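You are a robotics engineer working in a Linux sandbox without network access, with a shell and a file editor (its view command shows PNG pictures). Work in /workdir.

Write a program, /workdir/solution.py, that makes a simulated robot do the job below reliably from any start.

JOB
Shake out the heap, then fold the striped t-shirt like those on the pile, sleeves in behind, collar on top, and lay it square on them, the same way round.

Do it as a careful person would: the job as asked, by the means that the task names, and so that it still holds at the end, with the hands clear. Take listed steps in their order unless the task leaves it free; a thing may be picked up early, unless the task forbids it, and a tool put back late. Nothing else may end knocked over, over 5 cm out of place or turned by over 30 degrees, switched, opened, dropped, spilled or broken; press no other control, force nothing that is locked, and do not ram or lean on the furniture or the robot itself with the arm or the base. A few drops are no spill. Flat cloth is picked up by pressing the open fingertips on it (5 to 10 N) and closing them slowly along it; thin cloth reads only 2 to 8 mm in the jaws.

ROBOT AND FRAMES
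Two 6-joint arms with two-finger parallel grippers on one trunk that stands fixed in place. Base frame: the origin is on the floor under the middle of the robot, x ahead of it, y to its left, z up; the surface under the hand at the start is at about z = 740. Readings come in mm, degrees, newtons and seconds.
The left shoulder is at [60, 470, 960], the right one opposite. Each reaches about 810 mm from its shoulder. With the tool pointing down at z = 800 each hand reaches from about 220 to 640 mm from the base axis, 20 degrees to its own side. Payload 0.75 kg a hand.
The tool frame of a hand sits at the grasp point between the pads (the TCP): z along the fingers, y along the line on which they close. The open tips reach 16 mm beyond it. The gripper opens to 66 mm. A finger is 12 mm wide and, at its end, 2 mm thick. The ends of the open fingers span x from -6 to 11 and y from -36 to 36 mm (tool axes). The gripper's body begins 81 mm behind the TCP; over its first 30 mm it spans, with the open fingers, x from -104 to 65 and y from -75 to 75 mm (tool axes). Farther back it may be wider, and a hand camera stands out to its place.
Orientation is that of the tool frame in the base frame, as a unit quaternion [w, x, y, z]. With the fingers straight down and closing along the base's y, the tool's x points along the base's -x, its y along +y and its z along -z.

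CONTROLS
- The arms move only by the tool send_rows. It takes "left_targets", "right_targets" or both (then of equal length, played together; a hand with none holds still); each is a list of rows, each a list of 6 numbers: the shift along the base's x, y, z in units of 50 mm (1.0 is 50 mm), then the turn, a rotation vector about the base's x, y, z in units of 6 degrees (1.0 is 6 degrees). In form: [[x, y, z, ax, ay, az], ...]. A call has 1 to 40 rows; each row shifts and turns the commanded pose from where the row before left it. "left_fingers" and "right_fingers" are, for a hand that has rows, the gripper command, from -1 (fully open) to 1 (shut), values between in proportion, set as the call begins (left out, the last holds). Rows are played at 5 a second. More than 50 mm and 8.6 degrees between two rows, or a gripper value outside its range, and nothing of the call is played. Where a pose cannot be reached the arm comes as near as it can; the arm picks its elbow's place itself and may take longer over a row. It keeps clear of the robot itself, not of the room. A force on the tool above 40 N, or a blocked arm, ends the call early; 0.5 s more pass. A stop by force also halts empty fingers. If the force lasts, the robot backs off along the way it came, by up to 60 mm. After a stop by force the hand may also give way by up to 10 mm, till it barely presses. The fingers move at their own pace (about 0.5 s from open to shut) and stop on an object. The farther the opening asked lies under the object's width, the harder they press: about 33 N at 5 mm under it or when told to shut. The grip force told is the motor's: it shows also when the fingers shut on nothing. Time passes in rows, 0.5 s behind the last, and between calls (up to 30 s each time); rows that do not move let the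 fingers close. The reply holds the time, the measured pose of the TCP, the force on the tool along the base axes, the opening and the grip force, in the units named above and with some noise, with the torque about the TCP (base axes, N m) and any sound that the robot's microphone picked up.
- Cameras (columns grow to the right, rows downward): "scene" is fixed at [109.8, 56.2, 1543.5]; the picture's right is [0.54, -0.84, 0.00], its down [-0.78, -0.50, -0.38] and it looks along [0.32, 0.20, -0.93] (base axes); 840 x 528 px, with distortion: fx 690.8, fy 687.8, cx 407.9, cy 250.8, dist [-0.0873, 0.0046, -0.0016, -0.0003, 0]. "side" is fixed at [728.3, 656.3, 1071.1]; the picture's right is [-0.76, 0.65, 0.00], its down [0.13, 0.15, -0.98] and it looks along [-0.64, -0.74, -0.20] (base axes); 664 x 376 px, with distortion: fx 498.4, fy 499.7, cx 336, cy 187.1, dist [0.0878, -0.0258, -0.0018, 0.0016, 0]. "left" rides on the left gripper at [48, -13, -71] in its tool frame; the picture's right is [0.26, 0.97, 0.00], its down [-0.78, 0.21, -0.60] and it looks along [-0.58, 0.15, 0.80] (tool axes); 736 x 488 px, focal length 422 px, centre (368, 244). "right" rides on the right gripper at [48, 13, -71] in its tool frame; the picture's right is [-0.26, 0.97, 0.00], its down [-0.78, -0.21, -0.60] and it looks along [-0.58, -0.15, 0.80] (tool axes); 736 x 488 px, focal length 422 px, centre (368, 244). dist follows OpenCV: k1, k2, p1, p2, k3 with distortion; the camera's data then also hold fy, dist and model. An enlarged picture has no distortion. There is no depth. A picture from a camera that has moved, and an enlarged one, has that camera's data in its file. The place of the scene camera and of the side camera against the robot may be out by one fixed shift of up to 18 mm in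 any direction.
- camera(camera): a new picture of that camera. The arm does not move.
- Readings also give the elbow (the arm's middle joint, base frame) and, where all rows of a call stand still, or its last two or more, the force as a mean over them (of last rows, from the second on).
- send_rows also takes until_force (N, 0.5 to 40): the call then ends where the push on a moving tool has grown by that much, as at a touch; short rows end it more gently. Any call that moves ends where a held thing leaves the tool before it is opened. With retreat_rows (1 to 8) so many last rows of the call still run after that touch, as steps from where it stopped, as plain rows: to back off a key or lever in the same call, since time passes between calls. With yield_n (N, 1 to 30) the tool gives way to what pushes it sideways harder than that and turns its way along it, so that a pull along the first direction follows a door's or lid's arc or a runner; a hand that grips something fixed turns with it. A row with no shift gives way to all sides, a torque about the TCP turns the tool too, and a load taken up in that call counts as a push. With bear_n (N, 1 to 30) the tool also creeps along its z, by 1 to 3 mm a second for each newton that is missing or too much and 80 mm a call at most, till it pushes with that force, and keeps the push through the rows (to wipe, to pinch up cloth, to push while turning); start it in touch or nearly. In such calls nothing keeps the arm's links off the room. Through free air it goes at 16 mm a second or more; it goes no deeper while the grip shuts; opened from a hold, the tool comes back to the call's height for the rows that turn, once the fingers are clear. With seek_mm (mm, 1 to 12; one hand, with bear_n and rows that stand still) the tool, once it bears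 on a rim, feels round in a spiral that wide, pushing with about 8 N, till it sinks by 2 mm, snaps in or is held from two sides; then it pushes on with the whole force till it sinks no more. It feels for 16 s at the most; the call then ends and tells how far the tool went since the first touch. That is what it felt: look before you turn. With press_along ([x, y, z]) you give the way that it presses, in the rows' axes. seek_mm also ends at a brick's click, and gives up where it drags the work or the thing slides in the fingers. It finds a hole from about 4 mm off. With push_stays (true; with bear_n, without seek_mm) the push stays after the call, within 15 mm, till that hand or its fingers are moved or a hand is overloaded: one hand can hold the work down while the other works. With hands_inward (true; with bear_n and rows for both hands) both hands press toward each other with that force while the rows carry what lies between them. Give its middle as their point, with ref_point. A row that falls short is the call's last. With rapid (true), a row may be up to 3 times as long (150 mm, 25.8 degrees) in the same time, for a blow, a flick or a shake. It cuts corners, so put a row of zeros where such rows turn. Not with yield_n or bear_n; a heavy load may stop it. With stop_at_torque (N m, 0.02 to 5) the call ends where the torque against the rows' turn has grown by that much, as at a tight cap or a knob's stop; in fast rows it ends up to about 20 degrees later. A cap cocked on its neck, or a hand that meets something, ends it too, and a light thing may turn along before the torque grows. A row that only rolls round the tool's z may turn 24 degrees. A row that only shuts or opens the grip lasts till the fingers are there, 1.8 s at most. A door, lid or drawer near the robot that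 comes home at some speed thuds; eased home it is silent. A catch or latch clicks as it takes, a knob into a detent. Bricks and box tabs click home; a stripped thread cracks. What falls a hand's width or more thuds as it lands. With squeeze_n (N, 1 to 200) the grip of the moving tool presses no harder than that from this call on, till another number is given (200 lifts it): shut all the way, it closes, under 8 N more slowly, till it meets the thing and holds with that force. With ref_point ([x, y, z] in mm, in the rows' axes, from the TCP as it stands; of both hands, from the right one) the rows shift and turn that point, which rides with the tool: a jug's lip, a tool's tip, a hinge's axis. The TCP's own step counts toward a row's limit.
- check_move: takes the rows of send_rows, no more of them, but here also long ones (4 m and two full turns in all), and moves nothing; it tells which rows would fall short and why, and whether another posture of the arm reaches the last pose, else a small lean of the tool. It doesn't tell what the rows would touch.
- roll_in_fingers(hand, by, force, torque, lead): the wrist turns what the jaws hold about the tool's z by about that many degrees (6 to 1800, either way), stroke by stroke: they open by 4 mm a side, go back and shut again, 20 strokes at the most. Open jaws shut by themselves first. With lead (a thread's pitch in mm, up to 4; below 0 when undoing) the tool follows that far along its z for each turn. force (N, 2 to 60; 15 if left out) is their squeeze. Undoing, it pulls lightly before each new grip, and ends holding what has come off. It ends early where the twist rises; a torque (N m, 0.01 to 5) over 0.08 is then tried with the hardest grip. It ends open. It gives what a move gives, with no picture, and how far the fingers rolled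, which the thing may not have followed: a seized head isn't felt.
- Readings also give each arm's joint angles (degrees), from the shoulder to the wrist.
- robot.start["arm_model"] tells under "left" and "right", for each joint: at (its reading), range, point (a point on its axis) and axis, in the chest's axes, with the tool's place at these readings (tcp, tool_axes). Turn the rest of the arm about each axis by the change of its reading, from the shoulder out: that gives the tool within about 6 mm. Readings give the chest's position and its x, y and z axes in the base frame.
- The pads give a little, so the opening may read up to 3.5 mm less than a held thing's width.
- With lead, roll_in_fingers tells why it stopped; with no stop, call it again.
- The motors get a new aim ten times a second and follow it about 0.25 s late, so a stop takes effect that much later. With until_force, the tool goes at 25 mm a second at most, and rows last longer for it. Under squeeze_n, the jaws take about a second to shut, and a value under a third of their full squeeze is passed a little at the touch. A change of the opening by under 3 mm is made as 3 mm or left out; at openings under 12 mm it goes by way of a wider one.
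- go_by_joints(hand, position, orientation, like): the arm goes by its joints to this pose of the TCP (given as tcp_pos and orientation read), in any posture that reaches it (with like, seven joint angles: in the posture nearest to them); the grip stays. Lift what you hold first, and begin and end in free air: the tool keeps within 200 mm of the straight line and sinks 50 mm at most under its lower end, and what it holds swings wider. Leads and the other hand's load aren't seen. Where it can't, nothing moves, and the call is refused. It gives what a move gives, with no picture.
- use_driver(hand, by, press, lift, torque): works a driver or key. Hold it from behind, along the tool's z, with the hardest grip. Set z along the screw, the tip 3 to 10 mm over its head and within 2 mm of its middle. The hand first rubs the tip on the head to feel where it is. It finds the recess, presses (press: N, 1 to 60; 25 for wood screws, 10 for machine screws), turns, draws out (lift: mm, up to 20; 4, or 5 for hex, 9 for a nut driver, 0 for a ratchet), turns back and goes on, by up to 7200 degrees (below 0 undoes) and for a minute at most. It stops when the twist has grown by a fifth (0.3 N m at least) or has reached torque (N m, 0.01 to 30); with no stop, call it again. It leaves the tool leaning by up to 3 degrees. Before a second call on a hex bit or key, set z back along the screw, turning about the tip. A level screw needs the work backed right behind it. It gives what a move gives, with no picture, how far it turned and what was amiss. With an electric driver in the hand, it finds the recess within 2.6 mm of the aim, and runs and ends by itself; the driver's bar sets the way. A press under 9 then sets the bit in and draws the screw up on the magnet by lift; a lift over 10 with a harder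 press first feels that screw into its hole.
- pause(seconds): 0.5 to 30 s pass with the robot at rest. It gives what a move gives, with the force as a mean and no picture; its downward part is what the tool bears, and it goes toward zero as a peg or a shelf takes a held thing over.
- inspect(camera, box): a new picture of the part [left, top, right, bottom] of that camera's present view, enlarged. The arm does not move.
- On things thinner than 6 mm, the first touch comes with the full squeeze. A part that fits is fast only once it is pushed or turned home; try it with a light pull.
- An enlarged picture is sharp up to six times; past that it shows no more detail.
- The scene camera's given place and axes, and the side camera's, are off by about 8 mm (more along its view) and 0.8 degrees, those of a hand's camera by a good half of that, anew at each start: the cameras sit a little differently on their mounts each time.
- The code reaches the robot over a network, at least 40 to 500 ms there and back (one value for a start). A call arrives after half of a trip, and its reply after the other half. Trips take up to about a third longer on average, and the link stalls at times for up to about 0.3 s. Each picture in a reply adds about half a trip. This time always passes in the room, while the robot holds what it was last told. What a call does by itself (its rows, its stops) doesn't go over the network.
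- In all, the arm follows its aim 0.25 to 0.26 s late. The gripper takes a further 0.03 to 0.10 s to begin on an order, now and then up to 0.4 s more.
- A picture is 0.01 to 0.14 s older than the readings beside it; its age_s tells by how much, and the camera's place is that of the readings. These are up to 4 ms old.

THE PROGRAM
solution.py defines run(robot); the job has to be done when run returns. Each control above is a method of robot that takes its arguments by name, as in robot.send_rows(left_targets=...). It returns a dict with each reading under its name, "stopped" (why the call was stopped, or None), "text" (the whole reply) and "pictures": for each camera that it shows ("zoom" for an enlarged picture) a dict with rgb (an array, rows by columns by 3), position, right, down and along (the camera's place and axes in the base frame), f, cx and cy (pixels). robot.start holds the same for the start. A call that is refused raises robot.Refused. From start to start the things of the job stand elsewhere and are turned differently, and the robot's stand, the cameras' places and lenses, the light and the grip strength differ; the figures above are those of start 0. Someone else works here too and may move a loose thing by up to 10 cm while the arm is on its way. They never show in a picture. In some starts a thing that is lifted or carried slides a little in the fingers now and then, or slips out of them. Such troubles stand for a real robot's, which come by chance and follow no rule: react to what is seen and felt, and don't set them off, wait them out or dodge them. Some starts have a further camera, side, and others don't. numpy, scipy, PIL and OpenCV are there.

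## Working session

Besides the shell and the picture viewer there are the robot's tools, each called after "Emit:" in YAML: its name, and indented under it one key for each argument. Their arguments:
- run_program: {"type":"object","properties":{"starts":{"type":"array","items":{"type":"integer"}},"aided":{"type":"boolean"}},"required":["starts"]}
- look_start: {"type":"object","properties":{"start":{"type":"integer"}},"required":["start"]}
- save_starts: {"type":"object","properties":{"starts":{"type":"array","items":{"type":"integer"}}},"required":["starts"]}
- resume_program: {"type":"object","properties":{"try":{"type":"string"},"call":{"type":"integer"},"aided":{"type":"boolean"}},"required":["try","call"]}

Start 0 reads:
t: 0.0
left_tcp_pos: [384.1, 376.5, 1028.3]
left_orientation: [-0.005, 0.001, 1.0, 0.001]
left_ft_force: [-0.5, 0.0, -0.8]
left_wrist_torque: [-0.04, -0.04, 0.0]
left_gripper_width: 66.0
left_grasp_force: 0.0
left_joint angles: [16.1, -3.5, 0.0, 100.1, 0.0, 84.0, 15.9]
left_elbow: [99.8, 458.9, 1263.1]
right_tcp_pos: [290.1, 1.7, 1037.5]
right_orientation: [-0.003, -0.001, 1.0, -0.006]
right_ft_force: [-0.5, -0.4, -0.4]
right_wrist_torque: [-0.01, 0.03, 0.0]
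right_gripper_width: 66.0
right_grasp_force: 0.1
right_joint angles: [64.0, 40.8, 0.0, 32.0, 0.0, 108.0, 63.9]
right_elbow: [165.9, -253.0, 1148.0]
chest position: [0.0, -0.1, 960.1]
chest axes: [[1.0, 0.0, 0.0], [0.0, 1.0, 0.0], [0.0, 0.0, 1.0]]
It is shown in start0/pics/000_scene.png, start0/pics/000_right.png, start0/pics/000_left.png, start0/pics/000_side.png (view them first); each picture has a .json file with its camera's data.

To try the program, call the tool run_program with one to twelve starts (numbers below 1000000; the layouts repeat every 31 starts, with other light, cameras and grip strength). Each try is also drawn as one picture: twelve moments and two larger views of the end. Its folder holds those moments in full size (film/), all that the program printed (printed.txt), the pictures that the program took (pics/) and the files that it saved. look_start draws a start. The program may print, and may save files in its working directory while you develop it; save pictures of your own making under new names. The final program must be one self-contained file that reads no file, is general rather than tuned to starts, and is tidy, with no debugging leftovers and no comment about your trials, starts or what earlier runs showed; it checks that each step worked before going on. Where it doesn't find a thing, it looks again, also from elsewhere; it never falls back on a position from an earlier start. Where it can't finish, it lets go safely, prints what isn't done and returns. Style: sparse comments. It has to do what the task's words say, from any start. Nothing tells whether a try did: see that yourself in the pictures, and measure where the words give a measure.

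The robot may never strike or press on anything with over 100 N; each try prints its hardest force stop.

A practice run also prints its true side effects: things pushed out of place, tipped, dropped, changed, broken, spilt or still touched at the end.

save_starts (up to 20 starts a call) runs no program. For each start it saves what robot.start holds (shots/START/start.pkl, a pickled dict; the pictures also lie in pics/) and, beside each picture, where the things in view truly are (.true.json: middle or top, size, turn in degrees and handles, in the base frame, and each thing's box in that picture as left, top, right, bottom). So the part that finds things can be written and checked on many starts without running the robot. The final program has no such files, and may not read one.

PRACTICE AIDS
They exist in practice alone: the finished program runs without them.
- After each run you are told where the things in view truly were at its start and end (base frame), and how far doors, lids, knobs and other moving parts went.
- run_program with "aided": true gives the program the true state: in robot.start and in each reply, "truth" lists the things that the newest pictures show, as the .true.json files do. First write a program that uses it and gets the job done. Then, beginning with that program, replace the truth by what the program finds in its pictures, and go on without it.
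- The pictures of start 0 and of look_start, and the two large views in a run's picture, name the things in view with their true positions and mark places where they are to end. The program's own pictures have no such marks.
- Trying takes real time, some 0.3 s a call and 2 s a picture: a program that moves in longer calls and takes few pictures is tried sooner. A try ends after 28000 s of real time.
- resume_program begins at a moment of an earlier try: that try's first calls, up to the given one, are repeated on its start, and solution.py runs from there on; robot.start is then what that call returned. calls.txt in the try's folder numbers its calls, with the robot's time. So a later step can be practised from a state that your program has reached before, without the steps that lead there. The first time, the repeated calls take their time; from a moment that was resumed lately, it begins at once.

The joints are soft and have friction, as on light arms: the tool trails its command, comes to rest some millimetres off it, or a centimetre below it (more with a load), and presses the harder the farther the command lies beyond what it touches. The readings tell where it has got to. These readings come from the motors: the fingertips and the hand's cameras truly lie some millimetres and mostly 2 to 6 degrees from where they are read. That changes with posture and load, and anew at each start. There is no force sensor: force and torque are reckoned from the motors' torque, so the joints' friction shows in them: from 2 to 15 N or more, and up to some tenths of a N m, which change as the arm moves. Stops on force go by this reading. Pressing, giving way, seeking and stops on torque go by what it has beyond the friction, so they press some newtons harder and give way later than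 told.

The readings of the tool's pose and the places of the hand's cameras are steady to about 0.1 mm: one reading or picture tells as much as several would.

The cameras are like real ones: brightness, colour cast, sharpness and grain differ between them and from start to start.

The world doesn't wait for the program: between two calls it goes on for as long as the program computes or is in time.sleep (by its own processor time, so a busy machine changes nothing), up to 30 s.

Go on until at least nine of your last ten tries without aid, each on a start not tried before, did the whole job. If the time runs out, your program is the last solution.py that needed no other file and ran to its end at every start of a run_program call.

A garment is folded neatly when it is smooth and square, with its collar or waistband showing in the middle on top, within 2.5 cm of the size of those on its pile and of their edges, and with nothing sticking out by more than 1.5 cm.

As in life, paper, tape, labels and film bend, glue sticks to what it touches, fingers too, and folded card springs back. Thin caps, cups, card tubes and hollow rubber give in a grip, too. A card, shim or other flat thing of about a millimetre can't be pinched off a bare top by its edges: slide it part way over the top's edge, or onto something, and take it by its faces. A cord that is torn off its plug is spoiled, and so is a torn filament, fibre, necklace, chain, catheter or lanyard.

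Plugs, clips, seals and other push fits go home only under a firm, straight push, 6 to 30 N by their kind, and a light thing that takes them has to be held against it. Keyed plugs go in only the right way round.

```bash
cd /workdir; ls -laR . | head -50; nproc; free -g; python3 -c "import numpy, scipy, cv2, PIL; print(numpy.__version__, scipy.__version__, cv2.__version__, PIL.__version__)"; python3 --version
```

```text
.:
total 16
drwxr-xr-x  4 agent agent 4096 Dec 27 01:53 .
drwxr-xr-x 22 root  root  4096 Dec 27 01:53 ..
drwxr-xr-x  2 agent agent 4096 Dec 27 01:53 pics
drwxr-xr-x  3 agent agent 4096 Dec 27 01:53 start0

./pics:
total 8
drwxr-xr-x 2 agent agent 4096 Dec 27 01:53 .
drwxr-xr-x 4 agent agent 4096 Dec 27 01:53 ..

./start0:
total 12
drwxr-xr-x 3 agent agent 4096 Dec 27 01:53 .
drwxr-xr-x 4 agent agent 4096 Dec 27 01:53 ..
drwxr-xr-x 2 agent agent 4096 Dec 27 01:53 pics

./start0/pics:
total 1804
drwxr-xr-x 2 agent agent   4096 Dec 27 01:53 .
drwxr-xr-x 3 agent agent   4096 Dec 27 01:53 ..
-rw-r--r-- 1 agent agent    194 Jan  1  1970 000_left.json
-rw-r--r-- 1 agent agent 409977 Jan  1  1970 000_left.png
-rw-r--r-- 1 agent agent    195 Jan  1  1970 000_right.json
-rw-r--r-- 1 agent agent 523364 Jan  1  1970 000_right.png
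-rw-r--r-- 1 agent agent    274 Jan  1  1970 000_scene.json
-rw-r--r-- 1 agent agent 512008 Jan  1  1970 000_scene.png
-rw-r--r-- 1 agent agent    275 Jan  1  1970 000_side.json
-rw-r--r-- 1 agent agent 367360 Jan  1  1970 000_side.png
2
               total        used        free      shared  buff/cache   available
Mem:               3           0           3           0           0           3
Swap:              0           0           0
2.3.5 1.16.1 4.12.0 12.3.0
Python 3.13.15
```

View /workdir/start0/pics/000_scene.png

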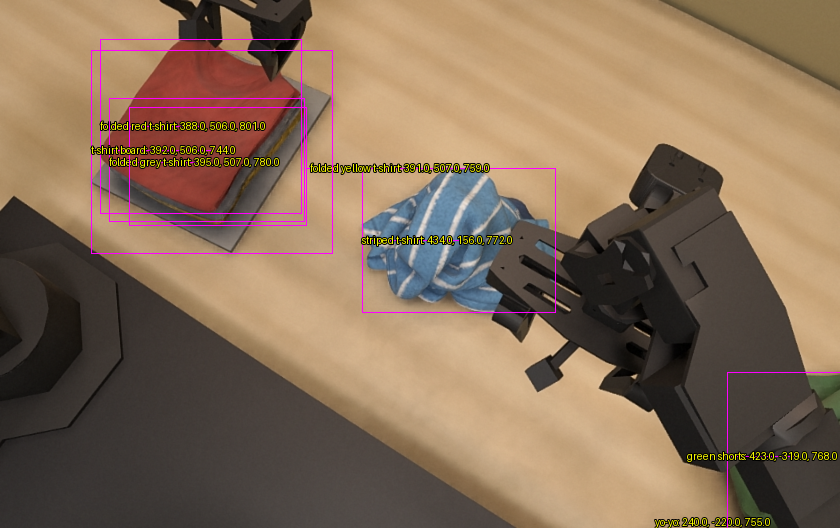

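View /workdir/start0/pics/000_right.png

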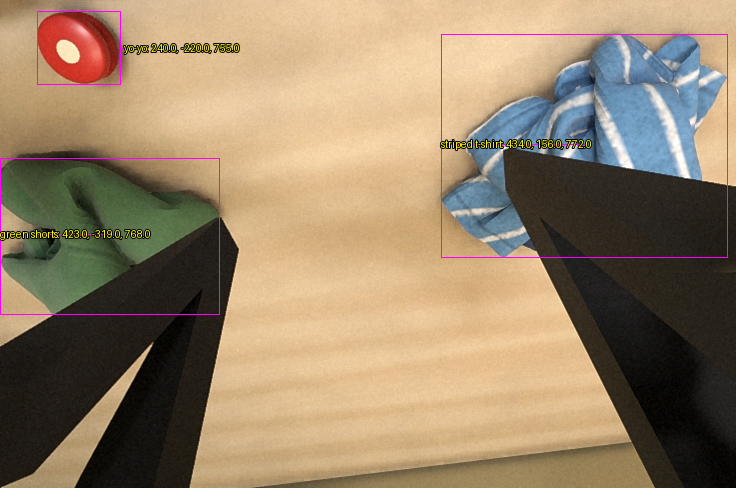

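View /workdir/start0/pics/000_left.png

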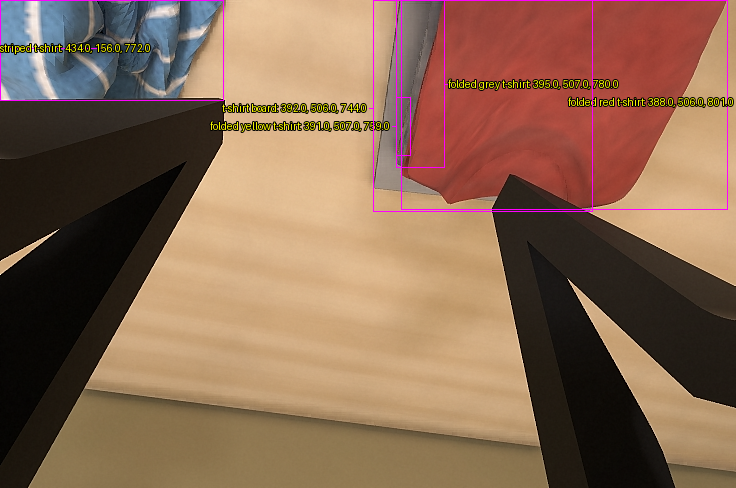

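View /workdir/start0/pics/000_side.png

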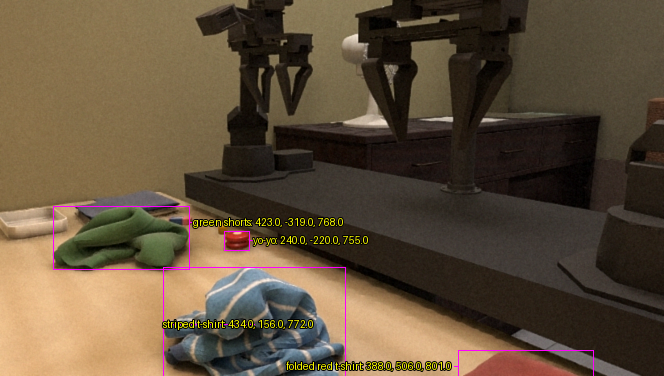

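Emit:
save_starts:
  starts: [0,1,2,3,4,5,6,7,8,9,10,11,12,13,14,15,16,17,18,19]

```text
shots/0: start.pkl, pics/000_scene.true.json, pics/000_right.true.json, pics/000_left.true.json, pics/000_side.true.json
shots/1: start.pkl, pics/000_scene.true.json, pics/000_right.true.json, pics/000_left.true.json, pics/000_side.true.json
shots/2: start.pkl, pics/000_scene.true.json, pics/000_right.true.json, pics/000_left.true.json, pics/000_side.true.json
shots/3: start.pkl, pics/000_scene.true.json, pics/000_right.true.json, pics/000_left.true.json, pics/000_side.true.json
shots/4: start.pkl, pics/000_scene.true.json, pics/000_right.true.json, pics/000_left.true.json, pics/000_side.true.json
shots/5: start.pkl, pics/000_scene.true.json, pics/000_right.true.json, pics/000_left.true.json, pics/000_side.true.json
shots/6: start.pkl, pics/000_scene.true.json, pics/000_right.true.json, pics/000_left.true.json, pics/000_side.true.json
shots/7: start.pkl, pics/000_scene.true.json, pics/000_right.true.json, pics/000_left.true.json, pics/000_side.true.json
shots/8: start.pkl, pics/000_scene.true.json, pics/000_right.true.json, pics/000_left.true.json, pics/000_side.true.json
shots/9: start.pkl, pics/000_scene.true.json, pics/000_right.true.json, pics/000_left.true.json, pics/000_side.true.json
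shots/10: start.pkl, pics/000_scene.true.json, pics/000_right.true.json, pics/000_left.true.json, pics/000_side.true.json
shots/11: start.pkl, pics/000_scene.true.json, pics/000_right.true.json, pics/000_left.true.json, pics/000_side.true.json
shots/12: start.pkl, pics/000_scene.true.json, pics/000_right.true.json, pics/000_left.true.json, pics/000_side.true.json
shots/13: start.pkl, pics/000_scene.true.json, pics/000_right.true.json, pics/000_left.true.json, pics/000_side.true.json
shots/14: start.pkl, pics/000_scene.true.json, pics/000_right.true.json, pics/000_left.true.json, pics/000_side.true.json
shots/15: start.pkl, pics/000_scene.true.json, pics/000_right.true.json, pics/000_left.true.json, pics/000_side.true.json
shots/16: start.pkl, pics/000_scene.true.json, pics/000_right.true.json, pics/000_left.true.json, pics/000_side.true.json
shots/17: start.pkl, pics/000_scene.true.json, pics/000_right.true.json, pics/000_left.true.json, pics/000_side.true.json
shots/18: start.pkl, pics/000_scene.true.json, pics/000_right.true.json, pics/000_left.true.json, pics/000_side.true.json
shots/19: start.pkl, pics/000_scene.true.json, pics/000_right.true.json, pics/000_left.true.json, pics/000_side.true.json
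```

```bash
cd /workdir; cat start0/pics/*.json; ls -R shots | head -40
```

```text
{"position": [337.3, 364.1, 1100.0], "right": [-0.2535, 0.9673, 0.0048], "down": [0.7823, 0.2021, 0.5892], "along": [0.569, 0.1531, -0.808], "f": 421.6, "cx": 368.0, "cy": 244.0, "age_s": 0.128}{"position": [242.9, 15.1, 1109.0], "right": [0.2556, 0.9667, -0.0131], "down": [0.779, -0.1979, 0.595], "along": [0.5725, -0.1623, -0.8036], "f": 421.6, "cx": 368.0, "cy": 244.0, "age_s": 0.134}{"position": [109.8, 56.2, 1543.5], "right": [0.5365, -0.8439, 0.0], "down": [-0.7806, -0.4963, -0.3799], "along": [0.3206, 0.2038, -0.925], "f": 690.8, "cx": 407.9, "cy": 250.8, "fy": 687.8, "dist": [-0.0873, 0.0046, -0.0016, -0.0003, 0], "model": "radial", "age_s": 0.119}{"position": [728.3, 656.3, 1071.1], "right": [-0.7592, 0.6508, 0.0], "down": [0.1279, 0.1493, -0.9805], "along": [-0.6381, -0.7444, -0.1966], "f": 498.4, "cx": 336.0, "cy": 187.1, "fy": 499.7, "dist": [0.0878, -0.0258, -0.0018, 0.0016, 0], "model": "radial", "age_s": 0.132}shots:
0
1
10
11
12
13
14
15
16
17
18
19
2
3
4
5
6
7
8
9

shots/0:
pics
start.pkl

shots/0/pics:
000_left.json
000_left.png
000_left.true.json
000_right.json
000_right.png
000_right.true.json
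000_scene.json
000_scene.png
000_scene.true.json
000_side.json
000_side.png
000_side.true.json
```

Emit:
save_starts:
  starts: [20,21,22,23,24,25,26,27,28,29,30,31,32,33,34,35,36,37,38,39]

```text
shots/20: start.pkl, pics/000_scene.true.json, pics/000_right.true.json, pics/000_left.true.json, pics/000_side.true.json
shots/21: start.pkl, pics/000_scene.true.json, pics/000_right.true.json, pics/000_left.true.json, pics/000_side.true.json
shots/22: start.pkl, pics/000_scene.true.json, pics/000_right.true.json, pics/000_left.true.json, pics/000_side.true.json
shots/23: start.pkl, pics/000_scene.true.json, pics/000_right.true.json, pics/000_left.true.json, pics/000_side.true.json
shots/24: start.pkl, pics/000_scene.true.json, pics/000_right.true.json, pics/000_left.true.json, pics/000_side.true.json
shots/25: start.pkl, pics/000_scene.true.json, pics/000_right.true.json, pics/000_left.true.json, pics/000_side.true.json
shots/26: start.pkl, pics/000_scene.true.json, pics/000_right.true.json, pics/000_left.true.json, pics/000_side.true.json
shots/27: start.pkl, pics/000_scene.true.json, pics/000_right.true.json, pics/000_left.true.json, pics/000_side.true.json
shots/28: start.pkl, pics/000_scene.true.json, pics/000_right.true.json, pics/000_left.true.json, pics/000_side.true.json
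shots/29: start.pkl, pics/000_scene.true.json, pics/000_right.true.json, pics/000_left.true.json, pics/000_side.true.json
shots/30: start.pkl, pics/000_scene.true.json, pics/000_right.true.json, pics/000_left.true.json, pics/000_side.true.json
shots/31: start.pkl, pics/000_scene.true.json, pics/000_right.true.json, pics/000_left.true.json, pics/000_side.true.json
shots/32: start.pkl, pics/000_scene.true.json, pics/000_right.true.json, pics/000_left.true.json, pics/000_side.true.json
shots/33: start.pkl, pics/000_scene.true.json, pics/000_right.true.json, pics/000_left.true.json, pics/000_side.true.json
shots/34: start.pkl, pics/000_scene.true.json, pics/000_right.true.json, pics/000_left.true.json, pics/000_side.true.json
shots/35: start.pkl, pics/000_scene.true.json, pics/000_right.true.json, pics/000_left.true.json, pics/000_side.true.json
shots/36: start.pkl, pics/000_scene.true.json, pics/000_right.true.json, pics/000_left.true.json, pics/000_side.true.json
shots/37: start.pkl, pics/000_scene.true.json, pics/000_right.true.json, pics/000_left.true.json, pics/000_side.true.json
shots/38: start.pkl, pics/000_scene.true.json, pics/000_right.true.json, pics/000_left.true.json, pics/000_side.true.json
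shots/39: start.pkl, pics/000_scene.true.json, pics/000_right.true.json, pics/000_left.true.json, pics/000_side.true.json
```

```bash
cd /workdir; cat shots/0/pics/000_scene.true.json; echo; python3 -c "
import pickle
d=pickle.load(open('shots/0/start.pkl','rb'))
for k,v in d.items():
    if k=='pictures':
        for c,p in v.items(): print(c,{a:(b if a!='rgb' else b.shape) for a,b in p.items()})
    else: print(k,repr(v))
"
```

```text
{"time_s": 0.0, "things": [{"name": "striped t-shirt", "centre": [434.0, 156.0, 772.0], "corners": [[352.0, 234.0, 744.0], [445.0, 29.0, 748.0], [516.0, 85.0, 742.0], [394.0, 272.0, 743.0]], "top_z": 851.0, "own_corners": [[356.0, 174.0, 741.0], [428.0, 161.0, 741.0], [453.0, 47.0, 741.0], [403.0, 246.0, 741.0]], "lies_open": 0.21, "neck": [507.0, 110.0, 745.0], "box": [362, 168, 555, 312]}, {"name": "folded red t-shirt", "centre": [388.0, 506.0, 801.0], "size": [189.0, 229.0, 21.0], "yaw": -84.0, "tilt": 0, "foot_top_z": [790.0, 811.0], "box": [100, 39, 301, 213]}, {"name": "folded grey t-shirt", "centre": [395.0, 507.0, 780.0], "size": [189.0, 229.0, 21.0], "yaw": -83.0, "tilt": 0, "foot_top_z": [767.0, 792.0], "box": [109, 98, 304, 221]}, {"name": "folded yellow t-shirt", "centre": [391.0, 507.0, 759.0], "size": [189.0, 229.0, 21.0], "yaw": -85.0, "tilt": 0, "foot_top_z": [749.0, 770.0], "box": [129, 107, 306, 225]}, {"name": "t-shirt board", "centre": [392.0, 506.0, 744.0], "size": [215.0, 255.0, 9.0], "yaw": -84.0, "tilt": 0, "foot_top_z": [740.0, 749.0], "box": [91, 50, 332, 253]}, {"name": "yo-yo", "centre": [240.0, -220.0, 755.0], "size": [50.0, 50.0, 30.0], "yaw": 90.0, "tilt": 0, "foot_top_z": [740.0, 770.0], "box": [655, 534, 677, 537]}, {"name": "green shorts", "centre": [423.0, -319.0, 768.0], "corners": [[306.0, -344.0, 748.0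], [406.0, -435.0, 755.0], [543.0, -330.0, 756.0], [406.0, -185.0, 749.0]], "top_z": 839.0, "own_corners": [[377.0, -302.0, 741.0], [404.0, -411.0, 741.0], [454.0, -372.0, 743.0], [471.0, -335.0, 741.0]], "lies_open": 0.25, "neck": [543.0, -330.0, 756.0], "box": [727, 372, 861, 535]}]}
stopped None
text 't: 0.0\nleft_tcp_pos: [384.1, 376.5, 1028.3]\nleft_orientation: [-0.005, 0.001, 1.0, 0.001]\nleft_ft_force: [-0.5, 0.0, -0.8]\nleft_wrist_torque: [-0.04, -0.04, 0.0]\nleft_gripper_width: 66.0\nleft_grasp_force: 0.0\nleft_joint angles: [16.1, -3.5, 0.0, 100.1, 0.0, 84.0, 15.9]\nleft_elbow: [99.8, 458.9, 1263.1]\nright_tcp_pos: [290.1, 1.7, 1037.5]\nright_orientation: [-0.003, -0.001, 1.0, -0.006]\nright_ft_force: [-0.5, -0.4, -0.4]\nright_wrist_torque: [-0.01, 0.03, 0.0]\nright_gripper_width: 66.0\nright_grasp_force: 0.1\nright_joint angles: [64.0, 40.8, 0.0, 32.0, 0.0, 108.0, 63.9]\nright_elbow: [165.9, -253.0, 1148.0]\nchest position: [0.0, -0.1, 960.1]\nchest axes: [[1.0, 0.0, 0.0], [0.0, 1.0, 0.0], [0.0, 0.0, 1.0]]'
t 0.0
left_tcp_pos [384.1, 376.5, 1028.3]
left_orientation [-0.005, 0.001, 1.0, 0.001]
left_ft_force [-0.5, 0.0, -0.8]
left_wrist_torque [-0.04, -0.04, 0.0]
left_gripper_width 66.0
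left_grasp_force 0.0
left_joint angles [16.1, -3.5, 0.0, 100.1, 0.0, 84.0, 15.9]
left_elbow [99.8, 458.9, 1263.1]
right_tcp_pos [290.1, 1.7, 1037.5]
right_orientation [-0.003, -0.001, 1.0, -0.006]
right_ft_force [-0.5, -0.4, -0.4]
right_wrist_torque [-0.01, 0.03, 0.0]
right_gripper_width 66.0
right_grasp_force 0.1
right_joint angles [64.0, 40.8, 0.0, 32.0, 0.0, 108.0, 63.9]
right_elbow [165.9, -253.0, 1148.0]
chest position [0.0, -0.1, 960.1]
chest axes [[1.0, 0.0, 0.0], [0.0, 1.0, 0.0], [0.0, 0.0, 1.0]]
scene {'position': array([ 109.8,   56.2, 1543.5]), 'right': array([ 0.5365, -0.8439,  0.    ]), 'down': array([-0.7806, -0.4963, -0.3799]), 'along': array([ 0.3206,  0.2038, -0.925 ]), 'f': 690.8, 'cx': 407.9, 'cy': 250.8, 'fy': 687.8, 'dist': array([-0.0873,  0.0046, -0.0016, -0.0003,  0.    ]), 'model': 'radial', 'age_s': 0.119, 'rgb': (528, 840, 3)}
right {'position': array([ 242.9,   15.1, 1109. ]), 'right': array([ 0.2556,  0.9667, -0.0131]), 'down': array([ 0.779 , -0.1979,  0.595 ]), 'along': array([ 0.5725, -0.1623, -0.8036]), 'f': 421.6, 'cx': 368.0, 'cy': 244.0, 'age_s': 0.134, 'rgb': (488, 736, 3)}
left {'position': array([ 337.3,  364.1, 1100. ]), 'right': array([-0.2535,  0.9673,  0.0048]), 'down': array([0.7823, 0.2021, 0.5892]), 'along': array([ 0.569 ,  0.1531, -0.808 ]), 'f': 421.6, 'cx': 368.0, 'cy': 244.0, 'age_s': 0.128, 'rgb': (488, 736, 3)}
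side {'position': array([ 728.3,  656.3, 1071.1]), 'right': array([-0.7592,  0.6508,  0.    ]), 'down': array([ 0.1279,  0.1493, -0.9805]), 'along': array([-0.6381, -0.7444, -0.1966]), 'f': 498.4, 'cx': 336.0, 'cy': 187.1, 'fy': 499.7, 'dist': array([ 0.0878, -0.0258, -0.0018,  0.0016,  0.    ]), 'model': 'radial', 'age_s': 0.132, 'rgb': (376, 664, 3)}
arm_model {'left': {'at': [16.06, -3.46, 0.0, 100.14, 0.04, 83.96, 15.94], 'range': [[-175.0, 175.0], [-104.0, 70.0], [0.0, 0.0], [2.0, 178.0], [-175.0, 175.0], [-105.0, 126.0], [-175.0, 175.0]], 'point': [[60.0, 470.0, -48.0], [60.0, 470.0, 0.0], [60.0, 470.0, 0.0], [99.7, 458.6, 303.0], [290.6, 403.6, 279.8], [386.1, 376.1, 268.1], [384.9, 376.4, 163.4]], 'axis': [[0.0, 0.0, -1.0], [0.2767, 0.961, 0.0], [0.0, 0.0, 0.0], [0.2767, 0.961, 0.0], [-0.9544, 0.2748, 0.1163], [0.2766, 0.961, -0.0007], [0.0109, -0.0024, 0.9999]], 'slides': [False, False, False, False, False, False, False], 'tcp': [384.0, 376.6, 68.4], 'tool_axes': [[-0.9999, 0.0012, 0.0101], [0.0012, 1.0, 0.0024], [-0.0101, 0.0024, -0.9999]]}, 'right': {'at': [64.0, 40.76, 0.0, 32.03, 0.03, 107.99, 63.86], 'range': [[-175.0, 175.0], [-104.0, 70.0], [0.0, 0.0], [2.0, 178.0], [-175.0, 175.0], [-105.0, 126.0], [-175.0, 175.0]], 'point': [[60.0, -470.0, -48.1], [60.0, -470.0, 0.0], [60.0, -470.0, 0.0], [165.7, -253.4, 188.3], [249.4, -81.7, 247.5], [291.3, 4.1, 277.1], [290.6, 2.9, 172.3]], 'axis': [[0.0, 0.0, 1.0], [-0.8988, 0.4384, 0.0], [0.0, 0.0, 0.0], [-0.8988, 0.4384, 0.0], [0.4188, 0.8585, 0.2958], [-0.8988, 0.4383, 0.0005], [-0.0065, -0.0121, -0.9999]], 'slides': [False, False, False, False, False, False, False], 'tcp': [290.1, 1.7, 77.4], 'tool_axes': [[-1.0, -0.0017, 0.0057], [-0.0017, 0.9999, -0.0121], [-0.0057, -0.0121, -0.9999]]}}
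```

```bash
cd /workdir; mkdir -p dev view; cat > dev/sheet.py <<'E'
import pickle,json,cv2,numpy as np,sys
for page in range(4):
    ims=[]
    for s in range(page*9,min(page*9+9,40)):
        d=pickle.load(open(f'shots/{s}/start.pkl','rb'))
        im=d['pictures']['scene']['rgb'][:,:,::-1].copy()
        sh=im.shape
        im=cv2.resize(im,(630,396),interpolation=cv2.INTER_AREA)
        cv2.putText(im,f'{s} {sh}',(5,20),0,0.7,(255,255,255),2)
        ims.append(im)
    while len(ims)<9: ims.append(ims[0]*0)
    cv2.imwrite(f'view/sheet{page}.jpg',np.vstack([np.hstack(ims[i*3:i*3+3]) for i in range(3)]))
for s in range(40):
    d=pickle.load(open(f'shots/{s}/start.pkl','rb'))
    T={}
    for c in d['pictures']:
        for t in json.load(open(f'shots/{s}/pics/000_{c}.true.json'))['things']: T[t['name']]=t
    p=d['pictures']['scene']
    print(s,list(d['pictures']),'cam',p['position'],p['along'],round(p['f']),p['rgb'].shape,'L',d['left_tcp_pos'],'R',d['right_tcp_pos'], d['chest position'])
    print('    ', '; '.join(f"{n} {[int(x) for x in t['centre']]}"+(f" {[int(x) for x in t['size']]} y{t['yaw']:.0f}" if 'size' in t else '') for n,t in T.items()))
E
python3 dev/sheet.py
```

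```text
0 ['scene', 'right', 'left', 'side'] cam [ 109.8   56.2 1543.5] [ 0.3206  0.2038 -0.925 ] 691 (528, 840, 3) L [384.1, 376.5, 1028.3] R [290.1, 1.7, 1037.5] [0.0, -0.1, 960.1]
     striped t-shirt [434, 156, 772]; folded red t-shirt [388, 506, 801] [189, 229, 21] y-84; folded grey t-shirt [395, 507, 780] [189, 229, 21] y-83; folded yellow t-shirt [391, 507, 759] [189, 229, 21] y-85; t-shirt board [392, 506, 744] [215, 255, 9] y-84; yo-yo [240, -220, 755] [50, 50, 30] y90; green shorts [423, -319, 768]
1 ['scene', 'right', 'left', 'side'] cam [ 105.6 -225.5 1558.7] [ 0.3982  0.2168 -0.8913] 691 (528, 840, 3) L [286.5, 47.2, 1064.4] R [404.0, -239.3, 1038.0] [-0.1, -0.0, 960.0]
     striped t-shirt [457, -31, 772]; yo-yo [240, -420, 755] [50, 50, 30] y90; folded red t-shirt [328, 321, 801] [189, 229, 21] y-112; green shorts [423, -519, 768]; folded grey t-shirt [328, 316, 780] [189, 229, 21] y-111; folded yellow t-shirt [331, 320, 759] [189, 229, 21] y-113; t-shirt board [331, 319, 744] [215, 255, 9] y-112
2 ['scene', 'right', 'left', 'side'] cam [ 521.4  -11.  1570.4] [-0.3332  0.0406 -0.942 ] 691 (528, 840, 3) L [325.6, 139.4, 1047.6] R [271.8, -101.2, 1072.6] [-0.2, -0.1, 960.0]
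     striped t-shirt [472, 54, 772]; yo-yo [240, -320, 755] [50, 50, 30] y90; folded red t-shirt [311, 448, 801] [189, 229, 21] y-84; folded grey t-shirt [318, 449, 780] [189, 229, 21] y-83; folded yellow t-shirt [314, 448, 759] [189, 229, 21] y-85; t-shirt board [315, 447, 744] [215, 255, 9] y-84
3 ['scene', 'right', 'left', 'side'] cam [ 587.9 -246.3 1544.2] [-0.4184  0.1532 -0.8953] 691 (528, 840, 3) L [284.1, 57.8, 1055.5] R [395.8, -338.7, 1021.1] [-0.0, 0.1, 960.0]
     striped t-shirt [446, -143, 772]; yo-yo [290, -470, 755] [50, 50, 30] y90; green shorts [473, -569, 768]; whistle [263, -591, 749] [46, 18, 21] y-98; folded red t-shirt [420, 318, 801] [189, 229, 21] y-109; folded grey t-shirt [421, 311, 780] [189, 229, 21] y-108; folded yellow t-shirt [423, 317, 759] [189, 229, 21] y-110; t-shirt board [423, 316, 744] [215, 255, 9] y-109
4 ['scene', 'right', 'left', 'side'] cam [  92.2   67.7 1590.7] [ 0.36    0.1024 -0.9273] 691 (528, 840, 3) L [426.3, 352.0, 1062.9] R [286.5, -42.5, 1039.5] [0.0, 0.0, 960.0]
     striped t-shirt [432, 158, 772]; folded red t-shirt [385, 489, 801] [189, 229, 21] y-106; folded grey t-shirt [386, 480, 780] [189, 229, 21] y-105; folded yellow t-shirt [388, 489, 759] [189, 229, 21] y-107; t-shirt board [388, 488, 744] [215, 255, 9] y-106; yo-yo [240, -270, 755] [50, 50, 30] y90; green shorts [423, -369, 768]
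5 ['scene', 'right', 'left', 'side'] cam [ 202.8  -22.9 1587. ] [ 0.1787  0.1374 -0.9743] 691 (528, 840, 3) L [358.7, 215.9, 1045.2] R [328.7, -132.6, 1026.4] [0.0, 0.1, 960.0]
     striped t-shirt [445, -12, 772]; folded red t-shirt [372, 438, 801] [189, 229, 21] y-95; yo-yo [240, -320, 755] [50, 50, 30] y90; folded grey t-shirt [375, 429, 780] [189, 229, 21] y-94; folded yellow t-shirt [375, 438, 759] [189, 229, 21] y-96; t-shirt board [375, 437, 744] [215, 255, 9] y-95; green shorts [423, -419, 768]
6 ['scene', 'right', 'left', 'side'] cam [ 362.2  -18.  1607.2] [-0.0829  0.0633 -0.9945] 691 (528, 840, 3) L [350.9, 228.1, 1055.3] R [335.8, -112.2, 1009.3] [-0.1, 0.0, 960.1]
     striped t-shirt [483, -6, 772]; folded red t-shirt [387, 466, 801] [189, 229, 21] y-73; folded grey t-shirt [393, 464, 780] [189, 229, 21] y-72; folded yellow t-shirt [390, 467, 759] [189, 229, 21] y-74; t-shirt board [391, 466, 744] [215, 255, 9] y-73; green shorts [423, -419, 768]; whistle [213, -441, 749] [46, 18, 21] y-98
7 ['scene', 'right', 'left', 'side'] cam [ 422.2  -72.9 1588.1] [-0.128  -0.0286 -0.9914] 691 (528, 840, 3) L [346.4, 73.4, 975.7] R [399.6, -252.4, 1010.1] [-0.0, 0.1, 960.1]
     striped t-shirt [498, -82, 772]; folded red t-shirt [373, 262, 801] [189, 229, 21] y-90; folded grey t-shirt [379, 259, 780] [189, 229, 21] y-89; folded yellow t-shirt [376, 263, 759] [189, 229, 21] y-90; t-shirt board [376, 262, 744] [215, 255, 9] y-90; yo-yo [290, -470, 755] [50, 50, 30] y90; green shorts [473, -569, 768]
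8 ['scene', 'right', 'left', 'side'] cam [ 541.8   22.2 1555. ] [-0.3732  0.0323 -0.9272] 691 (528, 840, 3) L [356.5, 218.7, 1058.5] R [325.2, -140.6, 1060.1] [-0.1, -0.0, 959.9]
     striped t-shirt [454, 79, 772]; folded red t-shirt [320, 440, 801] [189, 229, 21] y-88; folded grey t-shirt [327, 438, 780] [189, 229, 21] y-87; yo-yo [240, -320, 755] [50, 50, 30] y90; folded yellow t-shirt [323, 440, 759] [189, 229, 21] y-89; t-shirt board [323, 439, 744] [215, 255, 9] y-88; green shorts [423, -419, 768]; whistle [213, -441, 749] [46, 18, 21] y-98
9 ['scene', 'right', 'left', 'side'] cam [  67.9  -91.9 1537.8] [ 0.3945  0.2562 -0.8825] 691 (528, 840, 3) L [312.1, 168.1, 1076.8] R [390.3, -149.4, 976.9] [0.0, -0.0, 959.9]
     striped t-shirt [412, 65, 772]; yo-yo [240, -320, 755] [50, 50, 30] y90; green shorts [423, -419, 768]; folded red t-shirt [342, 409, 801] [189, 229, 21] y-99; folded grey t-shirt [345, 398, 780] [189, 229, 21] y-98; folded yellow t-shirt [345, 409, 759] [189, 229, 21] y-100; whistle [213, -441, 749] [46, 18, 21] y-98; t-shirt board [346, 408, 744] [215, 255, 9] y-99
10 ['scene', 'right', 'left', 'side'] cam [ 149.   -14.9 1564.6] [ 0.2891  0.0583 -0.9555] 691 (528, 840, 3) L [378.4, 178.3, 1002.1] R [338.6, -104.5, 1039.2] [-0.1, -0.0, 960.0]
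     striped t-shirt [376, 78, 772]; folded red t-shirt [379, 439, 801] [189, 229, 21] y-78; folded grey t-shirt [386, 441, 780] [189, 229, 21] y-78; folded yellow t-shirt [382, 440, 759] [189, 229, 21] y-79; t-shirt board [383, 439, 744] [215, 255, 9] y-78; yo-yo [240, -320, 755] [50, 50, 30] y90; green shorts [423, -419, 768]
11 ['scene', 'right', 'left', 'side'] cam [ 177.9  252.5 1575.2] [ 0.2776 -0.0568 -0.959 ] 691 (528, 840, 3) L [342.9, 387.3, 1062.0] R [288.7, 18.2, 975.0] [0.0, -0.2, 960.0]
     striped t-shirt [429, 143, 772]; yo-yo [240, -170, 755] [50, 50, 30] y90; folded red t-shirt [325, 598, 801] [189, 229, 21] y-94; folded grey t-shirt [328, 590, 780] [189, 229, 21] y-94; folded yellow t-shirt [327, 598, 759] [189, 229, 21] y-95; green shorts [423, -269, 768]; t-shirt board [328, 597, 744] [215, 255, 9] y-95; whistle [213, -291, 749] [46, 18, 21] y-98
12 ['scene', 'right', 'left', 'side'] cam [ 687.  -105.5 1868.6] [-0.3903  0.0302 -0.9202] 691 (528, 840, 3) L [340.7, 97.7, 1038.1] R [345.1, -237.0, 1085.2] [-0.1, -0.0, 960.1]
     striped t-shirt [440, -25, 772]; folded red t-shirt [361, 337, 801] [189, 229, 21] y-114; folded grey t-shirt [361, 333, 780] [189, 229, 21] y-114; folded yellow t-shirt [364, 336, 759] [189, 229, 21] y-115; t-shirt board [364, 334, 744] [215, 255, 9] y-114; yo-yo [240, -420, 755] [50, 50, 30] y90; green shorts [423, -519, 768]
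13 ['scene', 'right', 'left', 'side'] cam [ 141.    67.2 1573.5] [ 0.301  -0.0424 -0.9527] 691 (528, 840, 3) L [373.4, 188.2, 997.8] R [336.7, -108.9, 1013.7] [-0.1, 0.0, 960.0]
     striped t-shirt [441, 90, 772]; folded red t-shirt [357, 420, 801] [189, 229, 21] y-79; folded grey t-shirt [364, 421, 780] [189, 229, 21] y-78; folded yellow t-shirt [360, 420, 759] [189, 229, 21] y-79; t-shirt board [361, 419, 744] [215, 255, 9] y-79; yo-yo [240, -320, 755] [50, 50, 30] y90; green shorts [423, -419, 768]; whistle [213, -441, 749] [46, 18, 21] y-98
14 ['scene', 'right', 'left', 'side'] cam [ 188.4   97.9 1572.1] [ 0.2092  0.0696 -0.9754] 691 (528, 840, 3) L [392.1, 325.0, 1051.3] R [354.0, -4.8, 974.3] [0.1, 0.1, 960.0]
     striped t-shirt [441, 166, 772]; yo-yo [240, -220, 755] [50, 50, 30] y90; folded red t-shirt [328, 558, 801] [189, 229, 21] y-97; folded grey t-shirt [331, 548, 780] [189, 229, 21] y-97; folded yellow t-shirt [331, 558, 759] [189, 229, 21] y-98; green shorts [423, -319, 768]; t-shirt board [331, 557, 744] [215, 255, 9] y-97; whistle [213, -341, 749] [46, 18, 21] y-98
15 ['scene', 'right', 'left', 'side'] cam [ 199.5    3.7 1558.7] [ 0.254   0.3101 -0.9162] 685 (528, 840, 3) L [434.4, 397.7, 1028.8] R [288.0, 31.4, 974.4] [-0.2, 0.1, 960.0]
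     striped t-shirt [468, 139, 772]; folded red t-shirt [388, 566, 801] [189, 229, 21] y-107; folded grey t-shirt [390, 557, 780] [189, 229, 21] y-106; yo-yo [240, -170, 755] [50, 50, 30] y90; folded yellow t-shirt [391, 565, 759] [189, 229, 21] y-108; t-shirt board [391, 564, 744] [215, 255, 9] y-107; green shorts [423, -269, 768]
16 ['scene', 'right', 'left', 'side'] cam [ 504.9   91.8 1561.1] [-0.3213 -0.0395 -0.9462] 691 (528, 840, 3) L [421.3, 339.4, 1009.1] R [289.8, -2.4, 1052.2] [0.0, 0.0, 960.0]
     striped t-shirt [444, 115, 772]; folded red t-shirt [386, 541, 801] [189, 229, 21] y-90; folded grey t-shirt [392, 536, 780] [189, 229, 21] y-89; folded yellow t-shirt [389, 541, 759] [189, 229, 21] y-91; t-shirt board [390, 540, 744] [215, 255, 9] y-90; yo-yo [240, -220, 755] [50, 50, 30] y90; green shorts [423, -319, 768]
17 ['scene', 'right', 'left', 'side'] cam [ 514.1 -120.7 1536.5] [-0.3301  0.2459 -0.9113] 691 (528, 840, 3) L [263.9, 121.0, 1091.1] R [329.2, -130.9, 1019.7] [0.0, -0.1, 960.0]
     striped t-shirt [416, -12, 772]; yo-yo [240, -320, 755] [50, 50, 30] y90; green shorts [423, -419, 768]; whistle [213, -441, 749] [46, 18, 21] y-98
18 ['scene', 'right', 'left', 'side'] cam [ 389.5  173.7 1597. ] [-0.1183 -0.1608 -0.9799] 691 (528, 840, 3) L [328.0, 260.7, 1087.1] R [352.0, -37.4, 1002.1] [0.1, -0.1, 960.1]
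     striped t-shirt [482, 136, 772]; yo-yo [240, -270, 755] [50, 50, 30] y90; folded red t-shirt [386, 500, 801] [189, 229, 21] y-106; folded grey t-shirt [388, 491, 780] [189, 229, 21] y-105; folded yellow t-shirt [389, 499, 759] [189, 229, 21] y-107; green shorts [423, -369, 768]; t-shirt board [389, 498, 744] [215, 255, 9] y-106
19 ['scene', 'right', 'left', 'side'] cam [ 185.3   88.7 1584. ] [ 0.208  -0.0977 -0.9732] 691 (528, 840, 3) L [340.1, 243.6, 1028.5] R [344.1, -82.6, 1007.5] [0.0, -0.0, 960.0]
     striped t-shirt [460, 116, 772]; folded red t-shirt [335, 478, 801] [189, 229, 21] y-102; yo-yo [240, -270, 755] [50, 50, 30] y90; folded grey t-shirt [337, 467, 780] [189, 229, 21] y-102; folded yellow t-shirt [338, 478, 759] [189, 229, 21] y-103; t-shirt board [338, 477, 744] [215, 255, 9] y-102; green shorts [423, -369, 768]; whistle [213, -391, 749] [46, 18, 21] y-98
20 ['scene', 'right', 'left', 'side'] cam [ 101.6  129.6 1547.5] [ 0.3856 -0.1274 -0.9138] 691 (528, 840, 3) L [310.7, 171.1, 1086.3] R [340.3, -98.2, 977.0] [-0.1, -0.0, 960.1]
     striped t-shirt [371, 9, 772]; yo-yo [240, -320, 755] [50, 50, 30] y90; folded red t-shirt [396, 425, 801] [189, 229, 21] y-99; green shorts [423, -419, 768]; folded grey t-shirt [399, 414, 780] [189, 229, 21] y-99; folded yellow t-shirt [399, 425, 759] [189, 229, 21] y-100; whistle [213, -441, 749] [46, 18, 21] y-98; t-shirt board [399, 424, 744] [215, 255, 9] y-99
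21 ['scene', 'right', 'left', 'side'] cam [  67.   -20.6 1547.5] [ 0.4141  0.1216 -0.9021] 691 (528, 840, 3) L [360.4, 212.9, 1063.9] R [340.9, -94.5, 976.8] [0.0, -0.2, 960.0]
     striped t-shirt [421, -4, 772]; yo-yo [240, -320, 755] [50, 50, 30] y90; folded red t-shirt [380, 468, 801] [189, 229, 21] y-120; folded grey t-shirt [379, 466, 780] [189, 229, 21] y-120; green shorts [423, -419, 768]; folded yellow t-shirt [382, 467, 759] [189, 229, 21] y-121; t-shirt board [382, 465, 744] [215, 255, 9] y-120; whistle [213, -441, 749] [46, 18, 21] y-98
22 ['scene', 'right', 'left', 'side'] cam [ 128.    22.5 1567.7] [ 0.3188 -0.0101 -0.9478] 691 (528, 840, 3) L [319.8, 152.4, 1047.2] R [334.0, -118.1, 1028.0] [0.2, -0.1, 960.0]
     striped t-shirt [437, 51, 772]; yo-yo [240, -320, 755] [50, 50, 30] y90; folded red t-shirt [334, 426, 801] [189, 229, 21] y-64; folded grey t-shirt [339, 419, 780] [189, 229, 21] y-63; folded yellow t-shirt [336, 427, 759] [189, 229, 21] y-65; green shorts [423, -419, 768]; t-shirt board [337, 427, 744] [215, 255, 9] y-64; whistle [213, -441, 749] [46, 18, 21] y-98
23 ['scene', 'right', 'left', 'side'] cam [ 105.3  129.8 1586.1] [ 0.3431  0.0745 -0.9364] 691 (528, 840, 3) L [441.3, 407.9, 1035.4] R [353.1, -22.0, 974.6] [-0.1, -0.1, 960.1]
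     striped t-shirt [480, 105, 772]; folded red t-shirt [366, 518, 801] [189, 229, 21] y-118; folded grey t-shirt [366, 516, 780] [189, 229, 21] y-117; folded yellow t-shirt [369, 517, 759] [189, 229, 21] y-119; yo-yo [240, -220, 755] [50, 50, 30] y90; t-shirt board [369, 515, 744] [215, 255, 9] y-118; green shorts [423, -319, 768]; whistle [213, -341, 749] [46, 18, 21] y-98
24 ['scene', 'right', 'left', 'side'] cam [ 112.6 -115.1 1550.8] [ 0.4241 -0.0443 -0.9046] 691 (528, 840, 3) L [286.3, 47.8, 1052.3] R [415.3, -343.6, 1052.2] [-0.0, 0.0, 960.0]
     striped t-shirt [503, -156, 772]; yo-yo [290, -470, 755] [50, 50, 30] y90; folded red t-shirt [351, 278, 801] [189, 229, 21] y-90; folded grey t-shirt [357, 274, 780] [189, 229, 21] y-90; green shorts [473, -569, 768]; folded yellow t-shirt [354, 278, 759] [189, 229, 21] y-91; t-shirt board [355, 277, 744] [215, 255, 9] y-90; whistle [263, -591, 749] [46, 18, 21] y-98
25 ['scene', 'right', 'left', 'side'] cam [ 121.3  -88.  1569.5] [ 0.3359  0.028  -0.9415] 691 (528, 840, 3) L [343.3, 85.4, 976.4] R [364.9, -204.3, 1038.5] [-0.1, 0.1, 960.1]
     striped t-shirt [442, -118, 772]; folded red t-shirt [385, 354, 801] [189, 229, 21] y-89; folded grey t-shirt [391, 350, 780] [189, 229, 21] y-89; folded yellow t-shirt [388, 354, 759] [189, 229, 21] y-90; t-shirt board [388, 353, 744] [215, 255, 9] y-90; yo-yo [240, -420, 755] [50, 50, 30] y90; green shorts [423, -519, 768]
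26 ['scene', 'right', 'left', 'side'] cam [ 198.3  228.1 1605.1] [ 0.1582  0.0401 -0.9866] 691 (528, 840, 3) L [345.6, 413.6, 1099.6] R [288.2, 28.4, 996.6] [-0.2, -0.0, 960.0]
     striped t-shirt [454, 227, 772]; yo-yo [240, -170, 755] [50, 50, 30] y90; folded red t-shirt [361, 568, 801] [189, 229, 21] y-74; folded grey t-shirt [367, 566, 780] [189, 229, 21] y-74; folded yellow t-shirt [363, 568, 759] [189, 229, 21] y-75; t-shirt board [364, 568, 744] [215, 255, 9] y-74; green shorts [423, -269, 768]; whistle [213, -291, 749] [46, 18, 21] y-98
27 ['scene', 'right', 'left', 'side'] cam [  95.8   21.  1558.9] [ 0.3545  0.098  -0.9299] 691 (528, 840, 3) L [318.7, 154.5, 1052.6] R [344.4, -80.7, 976.0] [0.1, -0.1, 960.1]
     striped t-shirt [453, 12, 772]; yo-yo [240, -320, 755] [50, 50, 30] y90; folded red t-shirt [395, 439, 801] [189, 229, 21] y-65; folded grey t-shirt [400, 432, 780] [189, 229, 21] y-65; green shorts [423, -419, 768]; folded yellow t-shirt [397, 440, 759] [189, 229, 21] y-66; t-shirt board [398, 440, 744] [215, 255, 9] y-66; whistle [213, -441, 749] [46, 18, 21] y-98
28 ['scene', 'right', 'left', 'side'] cam [ 412.   -12.2 1591. ] [-0.1731  0.072  -0.9823] 691 (528, 840, 3) L [314.5, 163.2, 1092.9] R [337.7, -104.9, 977.1] [-0.1, -0.1, 960.1]
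     striped t-shirt [456, -15, 772]; yo-yo [240, -320, 755] [50, 50, 30] y90; folded red t-shirt [333, 418, 801] [189, 229, 21] y-61; green shorts [423, -419, 768]; folded grey t-shirt [338, 412, 780] [189, 229, 21] y-60; folded yellow t-shirt [335, 419, 759] [189, 229, 21] y-62; whistle [213, -441, 749] [46, 18, 21] y-98; t-shirt board [336, 419, 744] [215, 255, 9] y-61
29 ['scene', 'right', 'left', 'side'] cam [ 159.9   43.8 1543.2] [ 0.3412 -0.2527 -0.9054] 691 (528, 840, 3) L [287.8, 38.1, 1041.3] R [389.2, -250.9, 1011.6] [0.0, -0.1, 959.8]
     striped t-shirt [475, -154, 772]; yo-yo [290, -470, 755] [50, 50, 30] y90; folded red t-shirt [402, 305, 801] [189, 229, 21] y-84; folded grey t-shirt [408, 306, 780] [189, 229, 21] y-83; folded yellow t-shirt [404, 306, 759] [189, 229, 21] y-85; green shorts [473, -569, 768]; t-shirt board [405, 305, 744] [215, 255, 9] y-84; whistle [263, -591, 749] [46, 18, 21] y-98
30 ['scene', 'right', 'left', 'side'] cam [ 209.8   77.  1574.5] [ 0.1888  0.0994 -0.977 ] 691 (528, 840, 3) L [421.7, 304.1, 997.9] R [353.5, -13.7, 975.5] [0.0, 0.0, 960.0]
     striped t-shirt [431, 184, 772]; folded red t-shirt [320, 524, 801] [189, 229, 21] y-101; folded grey t-shirt [323, 511, 780] [189, 229, 21] y-100; yo-yo [240, -220, 755] [50, 50, 30] y90; folded yellow t-shirt [323, 523, 759] [189, 229, 21] y-102; t-shirt board [324, 522, 744] [215, 255, 9] y-101; green shorts [423, -319, 768]
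31 ['scene', 'right', 'left', 'side'] cam [  94.7  145.5 1579.1] [ 0.3686  0.0177 -0.9294] 691 (528, 840, 3) L [384.0, 390.8, 999.1] R [348.0, -64.3, 1002.2] [-0.1, 0.1, 960.0]
     striped t-shirt [434, 156, 772]; folded red t-shirt [388, 506, 801] [189, 229, 21] y-84; folded grey t-shirt [395, 507, 780] [189, 229, 21] y-83; folded yellow t-shirt [391, 507, 759] [189, 229, 21] y-85; t-shirt board [392, 506, 744] [215, 255, 9] y-84; yo-yo [240, -220, 755] [50, 50, 30] y90; green shorts [423, -319, 768]; whistle [213, -341, 749] [46, 18, 21] y-98
32 ['scene', 'right', 'left', 'side'] cam [ 114.1  -49.3 1564.2] [ 0.3433 -0.0059 -0.9392] 691 (528, 840, 3) L [345.3, 79.9, 1026.2] R [314.0, -164.3, 1075.0] [0.0, -0.0, 959.9]
     striped t-shirt [457, -31, 772]; folded red t-shirt [328, 321, 801] [189, 229, 21] y-112; folded grey t-shirt [328, 317, 780] [189, 229, 21] y-111; folded yellow t-shirt [331, 321, 759] [189, 229, 21] y-113; t-shirt board [331, 319, 744] [215, 255, 9] y-112; yo-yo [240, -420, 755] [50, 50, 30] y90
33 ['scene', 'right', 'left', 'side'] cam [ 454.   105.6 1583.4] [-0.2152 -0.1548 -0.9642] 691 (528, 840, 3) L [375.7, 183.7, 1005.4] R [273.9, -94.7, 1077.9] [0.2, -0.2, 959.9]
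     striped t-shirt [472, 54, 772]; folded red t-shirt [311, 448, 801] [189, 229, 21] y-84; folded grey t-shirt [318, 449, 780] [189, 229, 21] y-83; folded yellow t-shirt [314, 448, 759] [189, 229, 21] y-85; t-shirt board [315, 447, 744] [215, 255, 9] y-84; yo-yo [240, -320, 755] [50, 50, 30] y90
34 ['scene', 'right', 'left', 'side'] cam [ 256.5   30.9 1561.1] [ 0.181  -0.2226 -0.958 ] 691 (528, 840, 3) L [351.6, 35.7, 975.8] R [347.9, -232.8, 1069.8] [-0.0, -0.2, 960.0]
     striped t-shirt [446, -142, 772]; folded red t-shirt [420, 318, 801] [189, 229, 21] y-109; folded grey t-shirt [421, 311, 780] [189, 229, 21] y-108; folded yellow t-shirt [423, 318, 759] [189, 229, 21] y-110; t-shirt board [423, 316, 744] [215, 255, 9] y-109; yo-yo [290, -470, 755] [50, 50, 30] y90
35 ['scene', 'right', 'left', 'side'] cam [ 177.6  159.5 1587.9] [ 0.2654 -0.0859 -0.9603] 691 (528, 840, 3) L [406.9, 264.7, 1050.4] R [338.6, -100.4, 976.5] [-0.1, -0.1, 959.9]
     striped t-shirt [432, 158, 772]; yo-yo [240, -270, 755] [50, 50, 30] y90; folded red t-shirt [385, 489, 801] [189, 229, 21] y-106; folded grey t-shirt [386, 480, 780] [189, 229, 21] y-105; green shorts [423, -369, 768]; folded yellow t-shirt [388, 489, 759] [189, 229, 21] y-107; t-shirt board [388, 488, 744] [215, 255, 9] y-106; whistle [213, -391, 749] [46, 18, 21] y-98
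36 ['scene', 'right', 'left', 'side'] cam [  91.6   61.5 1572.8] [ 0.3682  0.0174 -0.9296] 691 (528, 840, 3) L [352.8, 225.3, 1023.6] R [346.3, -75.1, 1028.0] [0.1, 0.0, 960.0]
     striped t-shirt [445, -12, 772]; folded red t-shirt [372, 438, 801] [189, 229, 21] y-95; folded grey t-shirt [375, 430, 780] [189, 229, 21] y-94; folded yellow t-shirt [374, 438, 759] [189, 229, 21] y-96; t-shirt board [375, 437, 744] [215, 255, 9] y-95; yo-yo [240, -320, 755] [50, 50, 30] y90; green shorts [423, -419, 768]
37 ['scene', 'right', 'left', 'side'] cam [ 394.4  -17.5 1600.8] [-0.132   0.0713 -0.9887] 691 (528, 840, 3) L [267.3, 112.6, 1066.4] R [280.5, -73.9, 1051.9] [0.1, -0.0, 960.2]
     striped t-shirt [483, -6, 772]; yo-yo [240, -320, 755] [50, 50, 30] y90
38 ['scene', 'right', 'left', 'side'] cam [ 590.9 -125.1 1547.4] [-0.3811  0.0382 -0.9238] 691 (528, 840, 3) L [346.0, 73.8, 975.7] R [337.5, -247.0, 1066.5] [0.1, -0.1, 960.0]
     striped t-shirt [498, -81, 772]; folded red t-shirt [373, 263, 801] [189, 229, 21] y-89; folded grey t-shirt [379, 259, 780] [189, 229, 21] y-89; folded yellow t-shirt [376, 263, 759] [189, 229, 21] y-90; t-shirt board [376, 262, 744] [215, 255, 9] y-90; yo-yo [290, -470, 755] [50, 50, 30] y90
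39 ['scene', 'right', 'left', 'side'] cam [ 244.     5.3 1601.7] [ 0.104   0.0359 -0.9939] 691 (528, 840, 3) L [320.0, 150.9, 1060.1] R [324.6, -141.3, 1025.9] [0.1, 0.1, 959.8]
     striped t-shirt [454, 79, 772]; yo-yo [240, -320, 755] [50, 50, 30] y90; folded red t-shirt [320, 440, 801] [189, 229, 21] y-88; folded grey t-shirt [327, 438, 780] [189, 229, 21] y-87; green shorts [423, -419, 768]; folded yellow t-shirt [323, 440, 759] [189, 229, 21] y-89; whistle [213, -441, 749] [46, 18, 21] y-98; t-shirt board [323, 439, 744] [215, 255, 9] y-88
```

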